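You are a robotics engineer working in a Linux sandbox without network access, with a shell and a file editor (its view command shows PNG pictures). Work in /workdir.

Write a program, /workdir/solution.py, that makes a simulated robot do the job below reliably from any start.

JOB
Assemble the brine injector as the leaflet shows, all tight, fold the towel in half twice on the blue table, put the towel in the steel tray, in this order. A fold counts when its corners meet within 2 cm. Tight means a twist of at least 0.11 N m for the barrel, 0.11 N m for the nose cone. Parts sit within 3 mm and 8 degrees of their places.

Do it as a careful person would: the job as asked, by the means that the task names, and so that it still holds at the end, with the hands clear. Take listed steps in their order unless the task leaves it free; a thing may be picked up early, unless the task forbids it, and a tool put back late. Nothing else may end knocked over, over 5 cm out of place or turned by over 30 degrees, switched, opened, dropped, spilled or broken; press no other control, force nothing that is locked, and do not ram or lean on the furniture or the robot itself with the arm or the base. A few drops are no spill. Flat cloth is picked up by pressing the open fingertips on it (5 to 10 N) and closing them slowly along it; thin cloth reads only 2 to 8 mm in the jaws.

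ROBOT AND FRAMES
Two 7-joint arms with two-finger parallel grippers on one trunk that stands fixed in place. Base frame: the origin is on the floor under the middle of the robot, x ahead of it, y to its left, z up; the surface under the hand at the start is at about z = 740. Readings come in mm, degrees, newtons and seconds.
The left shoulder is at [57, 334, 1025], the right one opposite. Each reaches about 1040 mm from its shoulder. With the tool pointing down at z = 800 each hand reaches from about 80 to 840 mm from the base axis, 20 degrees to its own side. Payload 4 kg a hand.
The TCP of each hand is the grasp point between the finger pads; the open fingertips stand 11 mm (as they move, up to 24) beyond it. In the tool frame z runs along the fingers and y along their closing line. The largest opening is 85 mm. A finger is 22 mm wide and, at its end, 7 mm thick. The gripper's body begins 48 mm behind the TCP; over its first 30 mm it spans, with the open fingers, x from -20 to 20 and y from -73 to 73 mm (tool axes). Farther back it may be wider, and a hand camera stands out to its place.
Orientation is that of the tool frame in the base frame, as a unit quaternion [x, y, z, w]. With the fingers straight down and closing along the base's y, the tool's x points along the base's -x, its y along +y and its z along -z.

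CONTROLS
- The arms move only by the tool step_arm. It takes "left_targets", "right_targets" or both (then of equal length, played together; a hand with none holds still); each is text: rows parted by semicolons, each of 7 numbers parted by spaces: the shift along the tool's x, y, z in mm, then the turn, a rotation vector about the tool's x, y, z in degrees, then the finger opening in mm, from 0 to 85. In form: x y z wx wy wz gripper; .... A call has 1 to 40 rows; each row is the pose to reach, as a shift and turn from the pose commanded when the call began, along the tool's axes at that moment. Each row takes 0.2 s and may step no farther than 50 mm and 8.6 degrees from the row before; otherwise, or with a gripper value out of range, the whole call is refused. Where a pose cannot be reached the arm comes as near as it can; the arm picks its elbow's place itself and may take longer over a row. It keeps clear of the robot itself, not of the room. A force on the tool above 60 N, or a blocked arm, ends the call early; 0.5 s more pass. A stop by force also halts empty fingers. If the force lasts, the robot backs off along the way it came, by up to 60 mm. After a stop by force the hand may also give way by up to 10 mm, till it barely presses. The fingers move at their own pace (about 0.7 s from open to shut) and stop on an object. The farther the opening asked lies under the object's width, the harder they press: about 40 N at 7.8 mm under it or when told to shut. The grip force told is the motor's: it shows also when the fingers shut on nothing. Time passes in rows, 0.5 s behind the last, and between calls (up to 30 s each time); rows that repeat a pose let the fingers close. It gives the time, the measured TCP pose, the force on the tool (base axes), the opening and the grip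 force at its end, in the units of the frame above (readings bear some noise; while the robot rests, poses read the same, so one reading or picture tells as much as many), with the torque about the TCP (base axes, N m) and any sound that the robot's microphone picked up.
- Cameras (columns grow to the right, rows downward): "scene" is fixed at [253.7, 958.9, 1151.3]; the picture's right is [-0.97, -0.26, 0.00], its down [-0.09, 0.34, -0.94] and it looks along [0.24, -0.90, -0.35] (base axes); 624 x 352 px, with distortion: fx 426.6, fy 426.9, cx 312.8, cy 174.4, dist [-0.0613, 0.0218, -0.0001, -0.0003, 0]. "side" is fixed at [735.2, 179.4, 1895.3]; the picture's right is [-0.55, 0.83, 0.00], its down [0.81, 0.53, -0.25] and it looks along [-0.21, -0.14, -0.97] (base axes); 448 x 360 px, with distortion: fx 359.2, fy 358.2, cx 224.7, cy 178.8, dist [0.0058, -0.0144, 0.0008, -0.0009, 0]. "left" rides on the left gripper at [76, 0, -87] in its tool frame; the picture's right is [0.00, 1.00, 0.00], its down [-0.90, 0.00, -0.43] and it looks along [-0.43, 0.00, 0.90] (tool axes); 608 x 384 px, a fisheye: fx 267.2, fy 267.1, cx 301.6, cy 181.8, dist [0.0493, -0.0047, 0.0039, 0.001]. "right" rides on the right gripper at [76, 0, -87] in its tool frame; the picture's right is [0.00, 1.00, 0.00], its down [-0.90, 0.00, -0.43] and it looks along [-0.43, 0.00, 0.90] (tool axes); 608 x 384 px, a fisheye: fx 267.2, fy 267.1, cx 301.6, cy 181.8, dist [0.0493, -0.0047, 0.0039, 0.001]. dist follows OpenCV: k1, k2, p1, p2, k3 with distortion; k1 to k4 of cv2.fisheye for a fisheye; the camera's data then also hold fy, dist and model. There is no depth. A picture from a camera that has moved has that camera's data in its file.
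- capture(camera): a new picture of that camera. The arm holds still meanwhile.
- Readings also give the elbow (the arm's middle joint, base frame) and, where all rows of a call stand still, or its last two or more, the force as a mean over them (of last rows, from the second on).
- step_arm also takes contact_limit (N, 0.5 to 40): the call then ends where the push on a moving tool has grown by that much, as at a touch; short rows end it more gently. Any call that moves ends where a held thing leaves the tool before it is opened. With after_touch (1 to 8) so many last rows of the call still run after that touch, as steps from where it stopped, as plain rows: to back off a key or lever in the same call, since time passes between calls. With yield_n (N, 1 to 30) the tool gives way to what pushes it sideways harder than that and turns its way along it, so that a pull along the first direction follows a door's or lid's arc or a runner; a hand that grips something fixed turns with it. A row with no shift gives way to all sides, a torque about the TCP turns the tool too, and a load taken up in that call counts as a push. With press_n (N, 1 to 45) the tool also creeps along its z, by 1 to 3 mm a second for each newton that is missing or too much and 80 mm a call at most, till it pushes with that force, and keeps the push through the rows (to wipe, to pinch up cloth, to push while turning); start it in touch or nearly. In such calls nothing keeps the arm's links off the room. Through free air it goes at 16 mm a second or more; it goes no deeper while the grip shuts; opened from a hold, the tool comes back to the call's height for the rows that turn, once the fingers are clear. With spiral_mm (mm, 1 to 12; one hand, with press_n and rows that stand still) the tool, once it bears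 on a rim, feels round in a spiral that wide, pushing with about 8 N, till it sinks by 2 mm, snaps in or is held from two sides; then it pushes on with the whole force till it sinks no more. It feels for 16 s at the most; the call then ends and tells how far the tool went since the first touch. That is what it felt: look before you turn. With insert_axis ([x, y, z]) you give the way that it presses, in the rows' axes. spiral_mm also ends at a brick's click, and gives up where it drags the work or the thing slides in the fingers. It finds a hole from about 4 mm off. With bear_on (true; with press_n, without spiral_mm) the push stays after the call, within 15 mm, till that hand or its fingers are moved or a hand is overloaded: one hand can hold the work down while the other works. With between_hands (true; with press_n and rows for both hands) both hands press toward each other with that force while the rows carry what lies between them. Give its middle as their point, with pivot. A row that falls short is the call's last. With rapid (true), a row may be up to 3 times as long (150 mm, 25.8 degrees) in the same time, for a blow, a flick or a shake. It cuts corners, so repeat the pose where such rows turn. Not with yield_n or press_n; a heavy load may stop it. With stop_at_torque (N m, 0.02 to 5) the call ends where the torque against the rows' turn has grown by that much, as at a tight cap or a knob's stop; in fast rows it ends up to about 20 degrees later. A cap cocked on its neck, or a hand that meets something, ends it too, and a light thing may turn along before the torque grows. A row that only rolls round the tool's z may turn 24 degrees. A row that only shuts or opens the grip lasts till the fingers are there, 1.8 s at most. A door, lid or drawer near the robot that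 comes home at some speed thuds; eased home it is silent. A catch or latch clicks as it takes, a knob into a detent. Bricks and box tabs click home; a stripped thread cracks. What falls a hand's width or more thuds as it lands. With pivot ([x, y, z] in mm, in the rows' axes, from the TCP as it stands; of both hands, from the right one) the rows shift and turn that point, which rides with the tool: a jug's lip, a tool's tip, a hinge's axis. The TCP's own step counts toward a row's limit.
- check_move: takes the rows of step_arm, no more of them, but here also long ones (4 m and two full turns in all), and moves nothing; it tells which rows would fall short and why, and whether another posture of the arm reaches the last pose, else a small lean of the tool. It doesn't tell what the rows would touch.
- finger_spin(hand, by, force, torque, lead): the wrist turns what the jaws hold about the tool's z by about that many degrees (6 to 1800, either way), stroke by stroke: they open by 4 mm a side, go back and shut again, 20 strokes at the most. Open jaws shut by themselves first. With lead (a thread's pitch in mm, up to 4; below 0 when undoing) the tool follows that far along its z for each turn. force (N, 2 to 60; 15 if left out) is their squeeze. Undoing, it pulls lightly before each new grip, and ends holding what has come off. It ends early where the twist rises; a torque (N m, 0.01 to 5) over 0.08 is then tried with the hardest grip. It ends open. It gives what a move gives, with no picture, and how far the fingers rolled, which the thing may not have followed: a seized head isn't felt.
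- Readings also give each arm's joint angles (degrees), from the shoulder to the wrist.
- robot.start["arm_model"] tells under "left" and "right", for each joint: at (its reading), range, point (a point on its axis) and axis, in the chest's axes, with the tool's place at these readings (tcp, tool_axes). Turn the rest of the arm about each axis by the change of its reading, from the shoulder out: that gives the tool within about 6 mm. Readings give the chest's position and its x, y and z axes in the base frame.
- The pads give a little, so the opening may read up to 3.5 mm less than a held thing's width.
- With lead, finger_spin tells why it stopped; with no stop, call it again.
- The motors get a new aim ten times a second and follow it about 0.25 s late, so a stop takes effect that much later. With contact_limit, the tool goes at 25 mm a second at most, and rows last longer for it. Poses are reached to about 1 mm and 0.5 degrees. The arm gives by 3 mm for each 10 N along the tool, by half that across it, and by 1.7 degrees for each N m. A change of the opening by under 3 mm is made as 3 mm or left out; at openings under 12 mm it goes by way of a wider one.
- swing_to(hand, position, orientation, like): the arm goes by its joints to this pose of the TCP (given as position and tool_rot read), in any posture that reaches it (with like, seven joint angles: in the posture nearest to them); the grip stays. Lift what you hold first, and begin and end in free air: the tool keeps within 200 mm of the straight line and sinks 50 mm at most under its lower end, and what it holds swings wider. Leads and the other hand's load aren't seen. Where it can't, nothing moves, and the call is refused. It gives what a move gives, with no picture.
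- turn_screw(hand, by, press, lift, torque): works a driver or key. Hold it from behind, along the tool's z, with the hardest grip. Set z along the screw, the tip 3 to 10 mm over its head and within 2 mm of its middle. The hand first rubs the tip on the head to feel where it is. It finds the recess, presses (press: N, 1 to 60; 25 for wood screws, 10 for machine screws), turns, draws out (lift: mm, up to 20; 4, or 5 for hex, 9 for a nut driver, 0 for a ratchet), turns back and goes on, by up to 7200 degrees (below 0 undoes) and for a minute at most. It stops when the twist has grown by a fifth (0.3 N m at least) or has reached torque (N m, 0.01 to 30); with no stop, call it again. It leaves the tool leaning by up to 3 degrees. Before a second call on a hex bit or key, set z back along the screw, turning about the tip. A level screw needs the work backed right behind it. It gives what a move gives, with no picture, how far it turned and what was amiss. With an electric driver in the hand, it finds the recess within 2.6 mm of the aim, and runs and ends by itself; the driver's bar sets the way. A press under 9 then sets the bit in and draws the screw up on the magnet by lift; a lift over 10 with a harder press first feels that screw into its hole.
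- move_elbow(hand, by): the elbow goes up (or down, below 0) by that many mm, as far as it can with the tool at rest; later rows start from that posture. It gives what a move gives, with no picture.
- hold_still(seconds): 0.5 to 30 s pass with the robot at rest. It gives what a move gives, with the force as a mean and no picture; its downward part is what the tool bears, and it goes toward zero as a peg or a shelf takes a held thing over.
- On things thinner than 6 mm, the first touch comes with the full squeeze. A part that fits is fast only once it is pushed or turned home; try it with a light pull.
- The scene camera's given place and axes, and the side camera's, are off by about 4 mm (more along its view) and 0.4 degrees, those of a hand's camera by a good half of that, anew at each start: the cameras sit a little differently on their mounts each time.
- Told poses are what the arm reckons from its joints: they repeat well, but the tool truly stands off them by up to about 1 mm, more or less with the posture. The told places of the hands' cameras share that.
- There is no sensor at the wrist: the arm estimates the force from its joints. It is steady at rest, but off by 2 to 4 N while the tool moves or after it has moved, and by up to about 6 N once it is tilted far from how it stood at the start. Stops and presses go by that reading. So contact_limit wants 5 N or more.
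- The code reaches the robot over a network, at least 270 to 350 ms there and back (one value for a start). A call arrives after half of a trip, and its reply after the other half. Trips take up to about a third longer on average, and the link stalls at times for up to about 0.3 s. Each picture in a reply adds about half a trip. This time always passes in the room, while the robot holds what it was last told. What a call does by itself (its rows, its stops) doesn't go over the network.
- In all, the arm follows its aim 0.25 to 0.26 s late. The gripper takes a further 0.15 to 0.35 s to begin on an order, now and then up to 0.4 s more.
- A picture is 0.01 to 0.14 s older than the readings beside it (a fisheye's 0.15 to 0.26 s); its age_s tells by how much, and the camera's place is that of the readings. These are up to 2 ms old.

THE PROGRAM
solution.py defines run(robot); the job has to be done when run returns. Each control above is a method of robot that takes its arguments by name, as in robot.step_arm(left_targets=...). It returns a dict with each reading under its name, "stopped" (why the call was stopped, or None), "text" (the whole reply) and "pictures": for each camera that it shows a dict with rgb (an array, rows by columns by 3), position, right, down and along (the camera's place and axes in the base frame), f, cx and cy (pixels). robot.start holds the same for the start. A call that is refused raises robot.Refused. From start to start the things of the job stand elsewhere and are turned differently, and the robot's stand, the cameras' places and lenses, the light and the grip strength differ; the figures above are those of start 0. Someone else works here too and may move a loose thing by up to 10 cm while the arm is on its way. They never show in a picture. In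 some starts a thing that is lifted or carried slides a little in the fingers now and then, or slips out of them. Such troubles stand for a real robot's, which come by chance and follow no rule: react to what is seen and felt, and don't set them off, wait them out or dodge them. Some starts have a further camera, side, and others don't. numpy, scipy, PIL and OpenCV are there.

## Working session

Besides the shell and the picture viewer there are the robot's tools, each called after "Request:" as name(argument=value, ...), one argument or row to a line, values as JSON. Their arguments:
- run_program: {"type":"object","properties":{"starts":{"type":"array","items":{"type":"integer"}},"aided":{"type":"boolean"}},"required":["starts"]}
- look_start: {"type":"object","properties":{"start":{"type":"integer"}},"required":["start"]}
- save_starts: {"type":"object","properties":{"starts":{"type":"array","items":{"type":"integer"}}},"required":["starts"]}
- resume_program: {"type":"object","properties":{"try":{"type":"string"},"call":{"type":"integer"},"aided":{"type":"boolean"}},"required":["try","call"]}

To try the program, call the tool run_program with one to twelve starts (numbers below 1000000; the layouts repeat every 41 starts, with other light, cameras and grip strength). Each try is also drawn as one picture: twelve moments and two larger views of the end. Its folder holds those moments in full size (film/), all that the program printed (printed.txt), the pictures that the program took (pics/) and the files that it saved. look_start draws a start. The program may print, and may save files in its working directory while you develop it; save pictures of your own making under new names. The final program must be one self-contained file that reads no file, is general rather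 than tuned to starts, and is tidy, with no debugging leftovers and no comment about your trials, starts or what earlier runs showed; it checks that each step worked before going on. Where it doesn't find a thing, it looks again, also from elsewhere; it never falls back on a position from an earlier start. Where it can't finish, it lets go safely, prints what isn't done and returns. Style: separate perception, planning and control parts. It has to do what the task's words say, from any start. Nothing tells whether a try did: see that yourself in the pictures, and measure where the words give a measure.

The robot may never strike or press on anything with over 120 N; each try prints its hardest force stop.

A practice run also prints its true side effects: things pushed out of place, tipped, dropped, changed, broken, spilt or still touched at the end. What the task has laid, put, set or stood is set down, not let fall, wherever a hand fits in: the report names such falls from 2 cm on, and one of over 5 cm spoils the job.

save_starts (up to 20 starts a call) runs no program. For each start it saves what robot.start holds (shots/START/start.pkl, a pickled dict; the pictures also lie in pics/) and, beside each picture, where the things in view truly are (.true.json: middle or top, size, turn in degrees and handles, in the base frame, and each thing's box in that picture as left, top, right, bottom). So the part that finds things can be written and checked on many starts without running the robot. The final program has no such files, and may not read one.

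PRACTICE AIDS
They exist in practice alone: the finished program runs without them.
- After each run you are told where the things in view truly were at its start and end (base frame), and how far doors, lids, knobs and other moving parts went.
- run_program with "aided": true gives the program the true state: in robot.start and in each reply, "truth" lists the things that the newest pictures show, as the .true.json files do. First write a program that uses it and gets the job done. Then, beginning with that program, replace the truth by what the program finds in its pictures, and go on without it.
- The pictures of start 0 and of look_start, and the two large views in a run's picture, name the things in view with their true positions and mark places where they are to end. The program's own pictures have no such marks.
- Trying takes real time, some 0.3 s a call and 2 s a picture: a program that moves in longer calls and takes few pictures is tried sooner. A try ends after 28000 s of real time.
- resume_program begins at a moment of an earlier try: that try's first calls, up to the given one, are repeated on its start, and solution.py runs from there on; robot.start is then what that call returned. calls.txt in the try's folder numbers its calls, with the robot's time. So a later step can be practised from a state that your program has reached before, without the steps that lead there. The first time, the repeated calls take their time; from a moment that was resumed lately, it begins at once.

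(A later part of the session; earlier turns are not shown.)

Request:
run_program(
  starts=[2,5,7,12,16,19,4,8,20,28,17,31],
  aided=true,
)

```text
start 2: the program ran to its end; ended at 542 s after 219 calls; force stops 0; side effects: in towel is still touched; picture: runs/013_start2/film.png
truly, at the start (base frame, mm): plunger middle [650.0, 300.0, 809.0], turned -96.0 degrees; dose collar middle [528.0, 257.0, 757.0], turned 54.0 degrees; return spring middle [806.0, 366.0, 754.0], turned 94.0 degrees; winged cap middle [379.0, 475.0, 747.0], turned 78.0 degrees; piston middle [396.0, 198.0, 749.0], turned -34.0 degrees; barrel middle [596.0, 417.0, 757.0], turned 133.0 degrees; nose cone middle [408.0, 297.0, 766.0], turned 35.0 degrees; needle middle [582.0, 273.0, 781.0], turned -96.0 degrees; needle guard middle [571.0, 189.0, 759.0], turned 9.0 degrees; wide nozzle middle [498.0, 387.0, 751.0], turned 119.0 degrees; towel middle [525.0, -96.0, 760.0], its own corners [[520.0, -44.0, 742.0], [625.0, -146.0, 743.0], [541.0, -140.0, 795.0], [400.0, -54.0, 743.0]], 27% lying open; blue table top [680.0, -75.0, 740.0], turned -90.0 degrees; tray top [520.0, -422.0, 744.0], turned -103.0 degrees; drying board middle [526.0, 312.0, 755.0], turned -96.0 degrees; leaflet middle [785.0, -38.0, 873.0], turned -105.0 degrees
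truly, at the end (base frame, mm): plunger middle [650.0, 300.0, 809.0], turned -96.0 degrees; dose collar middle [528.0, 257.0, 757.0], turned 54.0 degrees; return spring middle [806.0, 366.0, 754.0], turned 94.0 degrees; winged cap middle [379.0, 475.0, 747.0], turned 78.0 degrees; piston middle [396.0, 198.0, 749.0], turned -34.0 degrees; barrel middle [596.0, 417.0, 757.0], turned 133.0 degrees; nose cone middle [408.0, 297.0, 766.0], turned 35.0 degrees; needle middle [582.0, 273.0, 781.0], turned -96.0 degrees; needle guard middle [571.0, 189.0, 759.0], turned 9.0 degrees; wide nozzle middle [498.0, 387.0, 751.0], turned 119.0 degrees; towel middle [490.0, -205.0, 848.0], its own corners [[370.0, -204.0, 769.0], [353.0, -217.0, 768.0], [636.0, -217.0, 769.0], [622.0, -190.0, 772.0]], 9% lying open; blue table top [680.0, -75.0, 740.0], turned -90.0 degrees; tray top [520.0, -422.0, 744.0], turned -103.0 degrees; leaflet middle [785.0, -38.0, 873.0], turned -105.0 degrees; steel tray middle [520.0, -422.0, 752.0], turned -103.0 degrees
At the towel: the arms are in each other's way
At the towel: the arms are in each other's way
At the towel: the arms are in each other's way
At the towel: the arms are in each other's way
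At the towel: the arms are in each other's way
At the towel: the arms are in each other's way
time up

start 5: the program ran to its end; ended at 546 s after 184 calls; force stops 0; side effects: in towel is still touched; picture: runs/013_start5/film.png
truly, at the start (base frame, mm): plunger middle [565.0, 270.0, 809.0], turned -90.0 degrees; dose collar middle [349.0, 239.0, 757.0], turned 46.0 degrees; return spring middle [453.0, 401.0, 754.0], turned -169.0 degrees; winged cap middle [387.0, -23.0, 747.0], turned -133.0 degrees; piston middle [345.0, 432.0, 749.0], turned -40.0 degrees; barrel middle [252.0, 370.0, 756.0], turned 109.0 degrees; nose cone middle [380.0, 137.0, 756.0], turned 85.0 degrees; needle middle [500.0, 237.0, 781.0], turned -90.0 degrees; needle guard middle [377.0, 84.0, 747.0], turned 58.0 degrees; wide nozzle middle [423.0, 400.0, 747.0], turned 10.0 degrees; towel middle [469.0, -171.0, 759.0], its own corners [[486.0, -116.0, 743.0], [555.0, -183.0, 756.0], [480.0, -217.0, 796.0], [361.0, -81.0, 743.0]], 30% lying open; blue table top [580.0, -125.0, 740.0], turned -90.0 degrees; tray top [546.0, -422.0, 744.0], turned -111.0 degrees; drying board middle [440.0, 270.0, 755.0], turned -90.0 degrees; leaflet middle [725.0, 62.0, 873.0], turned -87.0 degrees; steel tray middle [546.0, -422.0, 752.0], turned -111.0 degrees
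truly, at the end (base frame, mm): plunger middle [565.0, 270.0, 809.0], turned -90.0 degrees; dose collar middle [349.0, 239.0, 757.0], turned 46.0 degrees; return spring middle [453.0, 401.0, 754.0], turned -169.0 degrees; winged cap middle [387.0, -23.0, 747.0], turned -133.0 degrees; piston middle [345.0, 432.0, 749.0], turned -40.0 degrees; barrel middle [252.0, 370.0, 756.0], turned 109.0 degrees; nose cone middle [380.0, 137.0, 756.0], turned 85.0 degrees; needle middle [500.0, 237.0, 781.0], turned -90.0 degrees; needle guard middle [379.0, 83.0, 747.0], turned -32.0 degrees; wide nozzle middle [423.0, 400.0, 747.0], turned 10.0 degrees; towel middle [372.0, -309.0, 751.0], its own corners [[385.0, -117.0, 767.0], [306.0, -246.0, 741.0], [329.0, -430.0, 761.0], [352.0, -260.0, 743.0]], 30% lying open; blue table top [580.0, -125.0, 740.0], turned -90.0 degrees; tray top [546.0, -422.0, 744.0], turned -111.0 degrees; steel tray middle [546.0, -422.0, 752.0], turned -111.0 degrees; drying board middle [440.0, 270.0, 755.0], turned -90.0 degrees
time up

start 7: the program ran to its end; ended at 543 s after 178 calls; force stops 0; side effects: in towel is still touched; picture: runs/013_start7/film.png
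truly, at the start (base frame, mm): plunger middle [762.0, 447.0, 809.0], turned -80.0 degrees; dose collar middle [620.0, 544.0, 747.0], turned -168.0 degrees; return spring middle [539.0, 464.0, 764.0], turned -61.0 degrees; winged cap middle [544.0, 224.0, 747.0], turned 17.0 degrees; piston middle [443.0, 242.0, 749.0], turned 37.0 degrees; barrel middle [399.0, 459.0, 756.0], turned 81.0 degrees; nose cone middle [589.0, 372.0, 766.0], turned -24.0 degrees; needle middle [704.0, 404.0, 781.0], turned -80.0 degrees; needle guard middle [521.0, 412.0, 757.0], turned 84.0 degrees; wide nozzle middle [811.0, 431.0, 747.0], turned -112.0 degrees; towel middle [587.0, 17.0, 759.0], its own corners [[602.0, 77.0, 743.0], [671.0, -45.0, 751.0], [540.0, -7.0, 806.0], [481.0, 109.0, 744.0]], 31% lying open; blue table top [730.0, 25.0, 740.0], turned -90.0 degrees; tray top [563.0, -287.0, 744.0], turned -115.0 degrees; drying board middle [639.0, 426.0, 755.0], turned -80.0 degrees
truly, at the end (base frame, mm): plunger middle [762.0, 447.0, 809.0], turned -80.0 degrees; dose collar middle [620.0, 544.0, 747.0], turned -168.0 degrees; return spring middle [539.0, 464.0, 764.0], turned -61.0 degrees; winged cap middle [544.0, 224.0, 747.0], turned 17.0 degrees; piston middle [443.0, 242.0, 749.0], turned 37.0 degrees; barrel middle [399.0, 459.0, 756.0], turned 81.0 degrees; nose cone middle [589.0, 372.0, 766.0], turned -24.0 degrees; needle middle [704.0, 404.0, 781.0], turned -80.0 degrees; needle guard middle [521.0, 412.0, 757.0], turned 84.0 degrees; wide nozzle middle [811.0, 431.0, 747.0], turned -112.0 degrees; towel middle [467.0, 15.0, 745.0], its own corners [[508.0, -145.0, 774.0], [575.0, 174.0, 741.0], [470.0, 197.0, 741.0], [511.0, -92.0, 741.0]], 46% lying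 open; blue table top [730.0, 25.0, 740.0], turned -90.0 degrees; tray top [563.0, -288.0, 744.0], turned -115.0 degrees; steel tray middle [563.0, -288.0, 752.0], turned -115.0 degrees; drying board middle [639.0, 426.0, 755.0], turned -80.0 degrees
time up

start 12: the program ran to its end; ended at 541 s after 199 calls; force stops 0; side effects: none; picture: runs/013_start12/film.png
truly, at the start (base frame, mm): plunger middle [520.0, 321.0, 809.0], turned -84.0 degrees; dose collar middle [264.0, 434.0, 747.0], turned 6.0 degrees; return spring middle [383.0, 32.0, 754.0], turned -42.0 degrees; winged cap middle [489.0, 469.0, 747.0], turned 14.0 degrees; piston middle [271.0, 114.0, 749.0], turned 86.0 degrees; barrel middle [407.0, 450.0, 756.0], turned -113.0 degrees; nose cone middle [306.0, 292.0, 766.0], turned 43.0 degrees; needle middle [458.0, 282.0, 781.0], turned -84.0 degrees; needle guard middle [465.0, 170.0, 759.0], turned -9.0 degrees; wide nozzle middle [575.0, 295.0, 747.0], turned 4.0 degrees; towel middle [354.0, -110.0, 759.0], its own corners [[349.0, -50.0, 747.0], [441.0, -103.0, 783.0], [328.0, -131.0, 786.0], [245.0, -59.0, 744.0]], 25% lying open; blue table top [530.0, -75.0, 740.0], turned -90.0 degrees; tray top [490.0, -496.0, 744.0], turned -88.0 degrees; drying board middle [395.0, 309.0, 755.0], turned -84.0 degrees; leaflet middle [727.0, -86.0, 873.0], turned -84.0 degrees
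truly, at the end (base frame, mm): plunger middle [520.0, 321.0, 809.0], turned -84.0 degrees; dose collar middle [264.0, 434.0, 747.0], turned 6.0 degrees; return spring middle [402.0, 36.0, 746.0], turned -42.0 degrees; winged cap middle [489.0, 469.0, 747.0], turned 14.0 degrees; piston middle [271.0, 114.0, 749.0], turned 86.0 degrees; barrel middle [407.0, 450.0, 756.0], turned -113.0 degrees; nose cone middle [306.0, 292.0, 766.0], turned 43.0 degrees; needle middle [458.0, 282.0, 781.0], turned -84.0 degrees; needle guard middle [465.0, 170.0, 759.0], turned -9.0 degrees; wide nozzle middle [575.0, 295.0, 747.0], turned 4.0 degrees; towel middle [329.0, -118.0, 753.0], its own corners [[349.0, -157.0, 741.0], [347.0, 54.0, 774.0], [414.0, -81.0, 741.0], [351.0, -266.0, 741.0]], 42% lying open; blue table top [530.0, -75.0, 740.0], turned -90.0 degrees; tray top [490.0, -496.0, 744.0], turned -88.0 degrees; drying board middle [395.0, 309.0, 755.0], turned -84.0 degrees; leaflet middle [727.0, -86.0, 873.0], turned -84.0 degrees; steel tray middle [490.0, -496.0, 752.0], turned -88.0 degrees
time up

start 16: the program ran to its end; ended at 541 s after 185 calls; force stops 0; side effects: in towel is still touched; picture: runs/013_start16/film.png
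truly, at the start (base frame, mm): plunger middle [615.0, 420.0, 809.0], turned -90.0 degrees; dose collar middle [369.0, 350.0, 752.0], turned 72.0 degrees; return spring middle [541.0, 339.0, 746.0], turned 180.0 degrees; winged cap middle [439.0, 185.0, 747.0], turned -67.0 degrees; piston middle [689.0, 379.0, 749.0], turned 116.0 degrees; barrel middle [432.0, 538.0, 756.0], turned 46.0 degrees; nose cone middle [440.0, 289.0, 756.0], turned 91.0 degrees; needle middle [550.0, 387.0, 781.0], turned -90.0 degrees; needle guard middle [486.0, 348.0, 747.0], turned 7.0 degrees; wide nozzle middle [354.0, 491.0, 747.0], turned -177.0 degrees; towel middle [489.0, -43.0, 758.0], its own corners [[483.0, 4.0, 741.0], [581.0, -114.0, 741.0], [476.0, -88.0, 794.0], [389.0, 56.0, 743.0]], 34% lying open; blue table top [630.0, 25.0, 740.0], turned -90.0 degrees; tray top [459.0, -318.0, 744.0], turned -88.0 degrees; drying board middle [490.0, 420.0, 755.0], turned -90.0 degrees; leaflet middle [734.0, 82.0, 873.0], turned -94.0 degrees
truly, at the end (base frame, mm): plunger middle [615.0, 420.0, 809.0], turned -90.0 degrees; dose collar middle [369.0, 350.0, 752.0], turned 72.0 degrees; return spring middle [541.0, 339.0, 746.0], turned 180.0 degrees; winged cap middle [435.0, 189.0, 747.0], turned -72.0 degrees; piston middle [689.0, 379.0, 749.0], turned 116.0 degrees; barrel middle [432.0, 538.0, 756.0], turned 46.0 degrees; nose cone middle [440.0, 289.0, 756.0], turned 91.0 degrees; needle middle [550.0, 387.0, 781.0], turned -90.0 degrees; needle guard middle [486.0, 348.0, 747.0], turned 7.0 degrees; wide nozzle middle [354.0, 491.0, 747.0], turned -177.0 degrees; towel middle [487.0, -7.0, 744.0], its own corners [[416.0, 172.0, 741.0], [389.0, -150.0, 741.0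], [568.0, -185.0, 744.0], [562.0, 143.0, 748.0]], 76% lying open; blue table top [630.0, 25.0, 740.0], turned -90.0 degrees; tray top [459.0, -318.0, 744.0], turned -88.0 degrees; steel tray middle [459.0, -318.0, 752.0], turned -88.0 degrees; leaflet middle [734.0, 82.0, 873.0], turned -94.0 degrees; drying board middle [490.0, 420.0, 755.0], turned -90.0 degrees
time up

start 19: the program ran to its end; ended at 546 s after 176 calls; force stops 0; side effects: none; picture: runs/013_start19/film.png
truly, at the start (base frame, mm): plunger middle [649.0, 428.0, 809.0], turned -96.0 degrees; dose collar middle [409.0, 447.0, 757.0], turned -174.0 degrees; return spring middle [542.0, 574.0, 754.0], turned 37.0 degrees; winged cap middle [410.0, 142.0, 747.0], turned 58.0 degrees; piston middle [464.0, 335.0, 749.0], turned -51.0 degrees; barrel middle [531.0, 243.0, 756.0], turned -81.0 degrees; nose cone middle [518.0, 330.0, 756.0], turned 180.0 degrees; needle middle [581.0, 402.0, 781.0], turned -96.0 degrees; needle guard middle [368.0, 425.0, 757.0], turned -133.0 degrees; wide nozzle middle [385.0, 542.0, 747.0], turned -127.0 degrees; towel middle [556.0, 18.0, 760.0], its own corners [[577.0, 79.0, 746.0], [647.0, -11.0, 751.0], [537.0, -7.0, 787.0], [482.0, 125.0, 745.0]], 26% lying open; blue table top [680.0, 25.0, 740.0], turned -90.0 degrees; tray top [564.0, -243.0, 744.0], turned -87.0 degrees; drying board middle [525.0, 442.0, 755.0], turned -96.0 degrees
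truly, at the end (base frame, mm): plunger middle [649.0, 428.0, 809.0], turned -96.0 degrees; dose collar middle [409.0, 447.0, 757.0], turned -174.0 degrees; return spring middle [542.0, 574.0, 754.0], turned 37.0 degrees; winged cap middle [410.0, 142.0, 747.0], turned 58.0 degrees; piston middle [464.0, 335.0, 749.0], turned -51.0 degrees; barrel middle [531.0, 243.0, 756.0], turned -81.0 degrees; nose cone middle [518.0, 330.0, 756.0], turned 180.0 degrees; needle middle [581.0, 402.0, 781.0], turned -96.0 degrees; needle guard middle [368.0, 425.0, 757.0], turned -133.0 degrees; wide nozzle middle [385.0, 542.0, 747.0], turned -127.0 degrees; towel middle [624.0, 33.0, 748.0], its own corners [[611.0, -88.0, 753.0], [448.0, 2.0, 751.0], [553.0, 180.0, 757.0], [670.0, 106.0, 750.0]], 53% lying open; blue table top [680.0, 25.0, 740.0], turned -90.0 degrees; tray top [564.0, -243.0, 744.0], turned -87.0 degrees; steel tray middle [564.0, -243.0, 752.0], turned -87.0 degrees; drying board middle [525.0, 442.0, 755.0], turned -96.0 degrees; leaflet middle [876.0, 143.0, 873.0], turned -85.0 degrees
time up

start 4: the program ran to its end; ended at 543 s after 184 calls; force stops 0; side effects: none; picture: runs/013_start4/film.png
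truly, at the start (base frame, mm): plunger middle [615.0, 370.0, 809.0], turned -90.0 degrees; dose collar middle [492.0, 300.0, 752.0], turned 175.0 degrees; return spring middle [423.0, 238.0, 754.0], turned 75.0 degrees; winged cap middle [454.0, 124.0, 747.0], turned 122.0 degrees; piston middle [400.0, 349.0, 759.0], turned -112.0 degrees; barrel middle [530.0, 243.0, 768.0], turned -32.0 degrees; nose cone middle [410.0, 488.0, 756.0], turned -117.0 degrees; needle middle [550.0, 337.0, 781.0], turned -90.0 degrees; needle guard middle [314.0, 298.0, 747.0], turned 128.0 degrees; wide nozzle middle [318.0, 382.0, 747.0], turned -105.0 degrees; towel middle [514.0, -7.0, 761.0], its own corners [[512.0, 36.0, 741.0], [616.0, 1.0, 762.0], [521.0, -47.0, 799.0], [409.0, 49.0, 743.0]], 25% lying open; blue table top [630.0, -25.0, 740.0], turned -90.0 degrees; tray top [455.0, -397.0, 744.0], turned -104.0 degrees; drying board middle [490.0, 370.0, 755.0], turned -90.0 degrees; leaflet middle [735.0, 50.0, 873.0], turned -101.0 degrees
truly, at the end (base frame, mm): plunger middle [615.0, 370.0, 809.0], turned -90.0 degrees; dose collar middle [492.0, 300.0, 752.0], turned 175.0 degrees; return spring middle [423.0, 238.0, 754.0], turned 75.0 degrees; winged cap middle [454.0, 124.0, 747.0], turned 121.0 degrees; piston middle [400.0, 349.0, 759.0], turned -112.0 degrees; barrel middle [530.0, 243.0, 768.0], turned -32.0 degrees; nose cone middle [410.0, 488.0, 756.0], turned -117.0 degrees; needle middle [550.0, 337.0, 781.0], turned -90.0 degrees; needle guard middle [314.0, 298.0, 747.0], turned 128.0 degrees; wide nozzle middle [318.0, 382.0, 747.0], turned -105.0 degrees; towel middle [460.0, -60.0, 742.0], its own corners [[573.0, -232.0, 756.0], [551.0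, 116.0, 746.0], [319.0, 120.0, 741.0], [319.0, -239.0, 741.0]], 89% lying open; blue table top [630.0, -25.0, 740.0], turned -90.0 degrees; steel tray middle [455.0, -397.0, 752.0], turned -104.0 degrees; drying board middle [490.0, 370.0, 755.0], turned -90.0 degrees; leaflet middle [735.0, 50.0, 873.0], turned -101.0 degrees
time up

start 8: the program ran to its end; ended at 242 s after 94 calls; force stops 0; side effects: none; picture: runs/013_start8/film.png
truly, at the start (base frame, mm): plunger middle [768.0, 378.0, 809.0], turned -89.0 degrees; dose collar middle [598.0, 420.0, 757.0], turned 145.0 degrees; return spring middle [584.0, 534.0, 754.0], turned 67.0 degrees; winged cap middle [493.0, 103.0, 747.0], turned 10.0 degrees; piston middle [524.0, 274.0, 749.0], turned 5.0 degrees; barrel middle [459.0, 334.0, 762.0], turned -178.0 degrees; nose cone middle [458.0, 244.0, 756.0], turned -122.0 degrees; needle middle [704.0, 343.0, 781.0], turned -89.0 degrees; needle guard middle [451.0, 496.0, 747.0], turned 21.0 degrees; wide nozzle middle [803.0, 469.0, 747.0], turned -94.0 degrees; towel middle [558.0, -32.0, 759.0], its own corners [[569.0, 23.0, 743.0], [652.0, -44.0, 751.0], [554.0, -81.0, 794.0], [443.0, 40.0, 743.0]], 30% lying open; blue table top [680.0, -25.0, 740.0], turned -90.0 degrees; tray top [512.0, -407.0, 744.0], turned -73.0 degrees; drying board middle [643.0, 375.0, 755.0], turned -89.0 degrees
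truly, at the end (base frame, mm): plunger middle [768.0, 378.0, 809.0], turned -89.0 degrees; dose collar middle [598.0, 420.0, 757.0], turned 145.0 degrees; return spring middle [584.0, 534.0, 754.0], turned 67.0 degrees; winged cap middle [493.0, 103.0, 747.0], turned 10.0 degrees; piston middle [524.0, 274.0, 749.0], turned 5.0 degrees; barrel middle [459.0, 334.0, 762.0], turned -178.0 degrees; nose cone middle [458.0, 244.0, 756.0], turned -122.0 degrees; needle middle [704.0, 343.0, 781.0], turned -89.0 degrees; needle guard middle [451.0, 496.0, 747.0], turned 21.0 degrees; wide nozzle middle [803.0, 469.0, 747.0], turned -94.0 degrees; towel middle [525.0, -407.0, 751.0], its own corners [[466.0, -509.0, 745.0], [457.0, -439.0, 754.0], [514.0, -468.0, 745.0], [478.0, -509.0, 751.0]], 26% lying open; blue table top [680.0, -25.0, 740.0], turned -90.0 degrees; tray top [512.0, -407.0, 744.0], turned -73.0 degrees; steel tray middle [512.0, -407.0, 752.0], turned -73.0 degrees

start 20: the program ran to its end; ended at 1022 s after 383 calls; force stops 0; side effects: none; picture: runs/013_start20/film.png
truly, at the start (base frame, mm): plunger middle [662.0, 263.0, 809.0], turned -92.0 degrees; dose collar middle [566.0, 361.0, 747.0], turned 160.0 degrees; return spring middle [432.0, 139.0, 754.0], turned -161.0 degrees; winged cap middle [422.0, 376.0, 747.0], turned -19.0 degrees; piston middle [483.0, 5.0, 749.0], turned -54.0 degrees; barrel middle [517.0, 247.0, 767.0], turned 128.0 degrees; nose cone middle [450.0, 210.0, 766.0], turned -16.0 degrees; needle middle [596.0, 232.0, 781.0], turned -92.0 degrees; needle guard middle [625.0, 123.0, 759.0], turned 48.0 degrees; wide nozzle middle [339.0, 326.0, 747.0], turned 131.0 degrees; towel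 middle [570.0, -230.0, 760.0], its own corners [[572.0, -173.0, 743.0], [684.0, -222.0, 768.0], [566.0, -255.0, 795.0], [468.0, -171.0, 743.0]], 27% lying open; blue table top [680.0, -125.0, 740.0], turned -90.0 degrees; tray top [627.0, -465.0, 744.0], turned -103.0 degrees; drying board middle [537.0, 267.0, 755.0], turned -92.0 degrees
truly, at the end (base frame, mm): plunger middle [630.0, 120.0, 811.0], turned -90.0 degrees; dose collar middle [630.0, 121.0, 775.0], turned 21.0 degrees; return spring middle [631.0, 121.0, 796.0], turned -104.0 degrees; winged cap middle [630.0, 120.0, 817.0], turned 90.0 degrees; piston middle [630.0, 120.0, 868.0], turned -32.0 degrees; barrel middle [630.0, 120.0, 856.0], turned -166.0 degrees; nose cone middle [630.0, 120.0, 900.0], turned -22.0 degrees; needle middle [630.0, 120.0, 938.0], turned -164.0 degrees; needle guard middle [630.0, 120.0, 950.0], turned 149.0 degrees; wide nozzle middle [577.0, 119.0, 773.0], turned -159.0 degrees; towel middle [570.0, -230.0, 760.0], its own corners [[572.0, -173.0, 743.0], [684.0, -222.0, 768.0], [566.0, -255.0, 795.0], [468.0, -171.0, 743.0]], 27% lying open; blue table top [680.0, -125.0, 740.0], turned -90.0 degrees; tray top [627.0, -465.0, 744.0], turned -103.0 degrees; drying board middle [537.0, 267.0, 755.0], turned -92.0 degrees; leaflet middle [842.0, -74.0, 873.0], turned -95.0 degrees
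At the needle guard: the needle guard does not stay in its place

start 28: the program ran to its end; ended at 1133 s after 402 calls; force stops 0; side effects: in nose is still touched; picture: runs/013_start28/film.png
truly, at the start (base frame, mm): plunger middle [715.0, 470.0, 809.0], turned -90.0 degrees; dose collar middle [566.0, 417.0, 757.0], turned -59.0 degrees; return spring middle [622.0, 348.0, 766.0], turned 128.0 degrees; winged cap middle [890.0, 378.0, 747.0], turned -100.0 degrees; piston middle [649.0, 217.0, 749.0], turned 123.0 degrees; barrel middle [435.0, 313.0, 756.0], turned 75.0 degrees; nose cone middle [434.0, 405.0, 761.0], turned -84.0 degrees; needle middle [650.0, 437.0, 781.0], turned -90.0 degrees; needle guard middle [543.0, 264.0, 747.0], turned -100.0 degrees; wide nozzle middle [697.0, 557.0, 747.0], turned -88.0 degrees; towel middle [601.0, -41.0, 760.0], its own corners [[610.0, 25.0, 744.0], [701.0, -47.0, 749.0], [596.0, -97.0, 788.0], [494.0, 43.0, 742.0]], 31% lying open; blue table top [730.0, 75.0, 740.0], turned -90.0 degrees; tray top [582.0, -321.0, 744.0], turned -116.0 degrees; drying board middle [590.0, 470.0, 755.0], turned -90.0 degrees
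truly, at the end (base frame, mm): plunger middle [680.0, 319.0, 811.0], turned 90.0 degrees; dose collar middle [681.0, 320.0, 775.0], turned 102.0 degrees; return spring middle [680.0, 319.0, 796.0], turned -101.0 degrees; winged cap middle [680.0, 319.0, 817.0], turned -89.0 degrees; piston middle [680.0, 319.0, 868.0], turned 5.0 degrees; barrel middle [680.0, 319.0, 856.0], turned -8.0 degrees; nose cone middle [681.0, 322.0, 947.0], turned 50.0 degrees; needle middle [650.0, 437.0, 781.0], turned -90.0 degrees; needle guard middle [543.0, 264.0, 747.0], turned -100.0 degrees; wide nozzle middle [697.0, 557.0, 747.0], turned -88.0 degrees; towel middle [601.0, -41.0, 760.0], its own corners [[610.0, 25.0, 744.0], [701.0, -47.0, 749.0], [596.0, -97.0, 788.0], [494.0, 43.0, 742.0]], 31% lying open; blue table top [730.0, 75.0, 740.0], turned -90.0 degrees; tray top [582.0, -321.0, 744.0], turned -116.0 degrees; leaflet middle [900.0, 67.0, 873.0], turned -84.0 degrees; drying board middle [590.0, 470.0, 755.0], turned -90.0 degrees
At the return spring: the return spring does not stay in its place
At the return spring: the hand got no hold of the return spring
At the return spring: the left arm was stopped on its way: stopped (left hand): the held thing left the tool; the commanded pose is now the measured one
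At the barrel: no hand can get at the barrel
At the barrel: no hand can get at the barrel
At the barrel: no hand can get at the barrel
At the barrel: the thread of the barrel does not take
time up

start 17: the program ran to its end; ended at 1136 s after 396 calls; force stops 0; side effects: none; picture: runs/013_start17/film.png
truly, at the start (base frame, mm): plunger middle [715.0, 420.0, 809.0], turned -90.0 degrees; dose collar middle [527.0, 512.0, 747.0], turned 136.0 degrees; return spring middle [491.0, 278.0, 754.0], turned 58.0 degrees; winged cap middle [501.0, 186.0, 747.0], turned 59.0 degrees; piston middle [486.0, 330.0, 749.0], turned -46.0 degrees; barrel middle [760.0, 350.0, 756.0], turned -110.0 degrees; nose cone middle [521.0, 415.0, 766.0], turned 105.0 degrees; needle middle [650.0, 387.0, 781.0], turned -90.0 degrees; needle guard middle [586.0, 235.0, 747.0], turned -143.0 degrees; wide nozzle middle [577.0, 452.0, 757.0], turned -87.0 degrees; towel middle [616.0, -53.0, 756.0], its own corners [[610.0, -10.0, 743.0], [709.0, -87.0, 778.0], [648.0, -124.0, 741.0], [522.0, 45.0, 743.0]], 32% lying open; blue table top [730.0, 25.0, 740.0], turned -90.0 degrees; tray top [608.0, -338.0, 744.0], turned -119.0 degrees; drying board middle [590.0, 420.0, 755.0], turned -90.0 degrees
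truly, at the end (base frame, mm): plunger middle [680.0, 270.0, 811.0], turned -89.0 degrees; dose collar middle [680.0, 270.0, 775.0], turned -26.0 degrees; return spring middle [681.0, 270.0, 796.0], turned -49.0 degrees; winged cap middle [680.0, 270.0, 817.0], turned -90.0 degrees; piston middle [680.0, 270.0, 868.0], turned -98.0 degrees; barrel middle [680.0, 270.0, 856.0], turned 110.0 degrees; nose cone middle [680.0, 270.0, 900.0], turned 114.0 degrees; needle middle [680.0, 270.0, 938.0], turned -152.0 degrees; needle guard middle [496.0, 262.0, 747.0], turned 178.0 degrees; wide nozzle middle [576.0, 452.0, 758.0], turned -177.0 degrees; towel middle [616.0, -53.0, 756.0], its own corners [[610.0, -10.0, 743.0], [709.0, -87.0, 778.0], [648.0, -124.0, 741.0], [522.0, 45.0, 743.0]], 32% lying open; blue table top [730.0, 25.0, 740.0], turned -90.0 degrees; tray top [608.0, -338.0, 744.0], turned -119.0 degrees; drying board middle [590.0, 420.0, 755.0], turned -90.0 degrees; steel tray middle [608.0, -338.0, 752.0], turned -119.0 degrees; leaflet middle [925.0, 206.0, 873.0], turned -94.0 degrees
At the needle guard: the needle guard does not go on
At the needle guard: the needle guard does not stay in its place
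time up

start 31: the program ran to its end; ended at 557 s after 229 calls; force stops 0; side effects: none; picture: runs/013_start31/film.png
truly, at the start (base frame, mm): plunger middle [665.0, 370.0, 809.0], turned -90.0 degrees; dose collar middle [673.0, 297.0, 750.0], turned -25.0 degrees; return spring middle [518.0, 171.0, 754.0], turned -72.0 degrees; winged cap middle [421.0, 137.0, 747.0], turned 81.0 degrees; piston middle [347.0, 382.0, 749.0], turned -145.0 degrees; barrel middle [747.0, 370.0, 756.0], turned -98.0 degrees; nose cone middle [555.0, 521.0, 756.0], turned 109.0 degrees; needle middle [600.0, 337.0, 781.0], turned -90.0 degrees; needle guard middle [413.0, 283.0, 747.0], turned -133.0 degrees; wide nozzle middle [556.0, 304.0, 752.0], turned -79.0 degrees; towel middle [479.0, -34.0, 760.0], its own corners [[491.0, 0.0, 741.0], [563.0, -95.0, 751.0], [442.0, -60.0, 802.0], [401.0, 51.0, 741.0]], 28% lying open; blue table top [680.0, -25.0, 740.0], turned -90.0 degrees; tray top [546.0, -387.0, 744.0], turned -107.0 degrees; drying board middle [540.0, 370.0, 755.0], turned -90.0 degrees; leaflet middle [786.0, 2.0, 873.0], turned -102.0 degrees; steel tray middle [546.0, -387.0, 752.0], turned -107.0 degrees
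truly, at the end (base frame, mm): plunger middle [630.0, 220.0, 811.0], turned -91.0 degrees; dose collar middle [673.0, 294.0, 750.0], turned -20.0 degrees; return spring middle [518.0, 171.0, 754.0], turned -72.0 degrees; winged cap middle [421.0, 137.0, 747.0], turned 81.0 degrees; piston middle [347.0, 382.0, 749.0], turned -145.0 degrees; barrel middle [747.0, 370.0, 756.0], turned -98.0 degrees; nose cone middle [555.0, 521.0, 756.0], turned 109.0 degrees; needle middle [598.0, 332.0, 781.0], turned -91.0 degrees; needle guard middle [413.0, 283.0, 747.0], turned -133.0 degrees; wide nozzle middle [555.0, 299.0, 752.0], turned -40.0 degrees; towel middle [479.0, -34.0, 760.0], its own corners [[491.0, 0.0, 741.0], [563.0, -95.0, 751.0], [442.0, -60.0, 802.0], [401.0, 51.0, 741.0]], 28% lying open; blue table top [680.0, -25.0, 740.0], turned -90.0 degrees; tray top [546.0, -387.0, 744.0], turned -107.0 degrees; leaflet middle [786.0, 2.0, 873.0], turned -102.0 degrees; drying board middle [539.0, 366.0, 755.0], turned -91.0 degrees
At the dose collar: the hand got no hold of the dose collar
At the dose collar: the hand got no hold of the dose collar
At the dose collar: the hand got no hold of the dose collar
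At the dose collar: the hand got no hold of the dose collar
At the dose collar: the hand got no hold of the dose collar
At the dose collar: the hand got no hold of the dose collar
At the dose collar: the hand got no hold of the dose collar
At the dose collar: the hand got no hold of the dose collar
At the dose collar: the hand got no hold of the dose collar
At the dose collar: the hand got no hold of the dose collar
At the dose collar: the hand got no hold of the dose collar
At the dose collar: the hand got no hold of the dose collar
At the dose collar: the hand got no hold of the dose collar
At the dose collar: the hand got no hold of the dose collar
FAIL <run_path>.Failure: the dose collar could not be fitted
```

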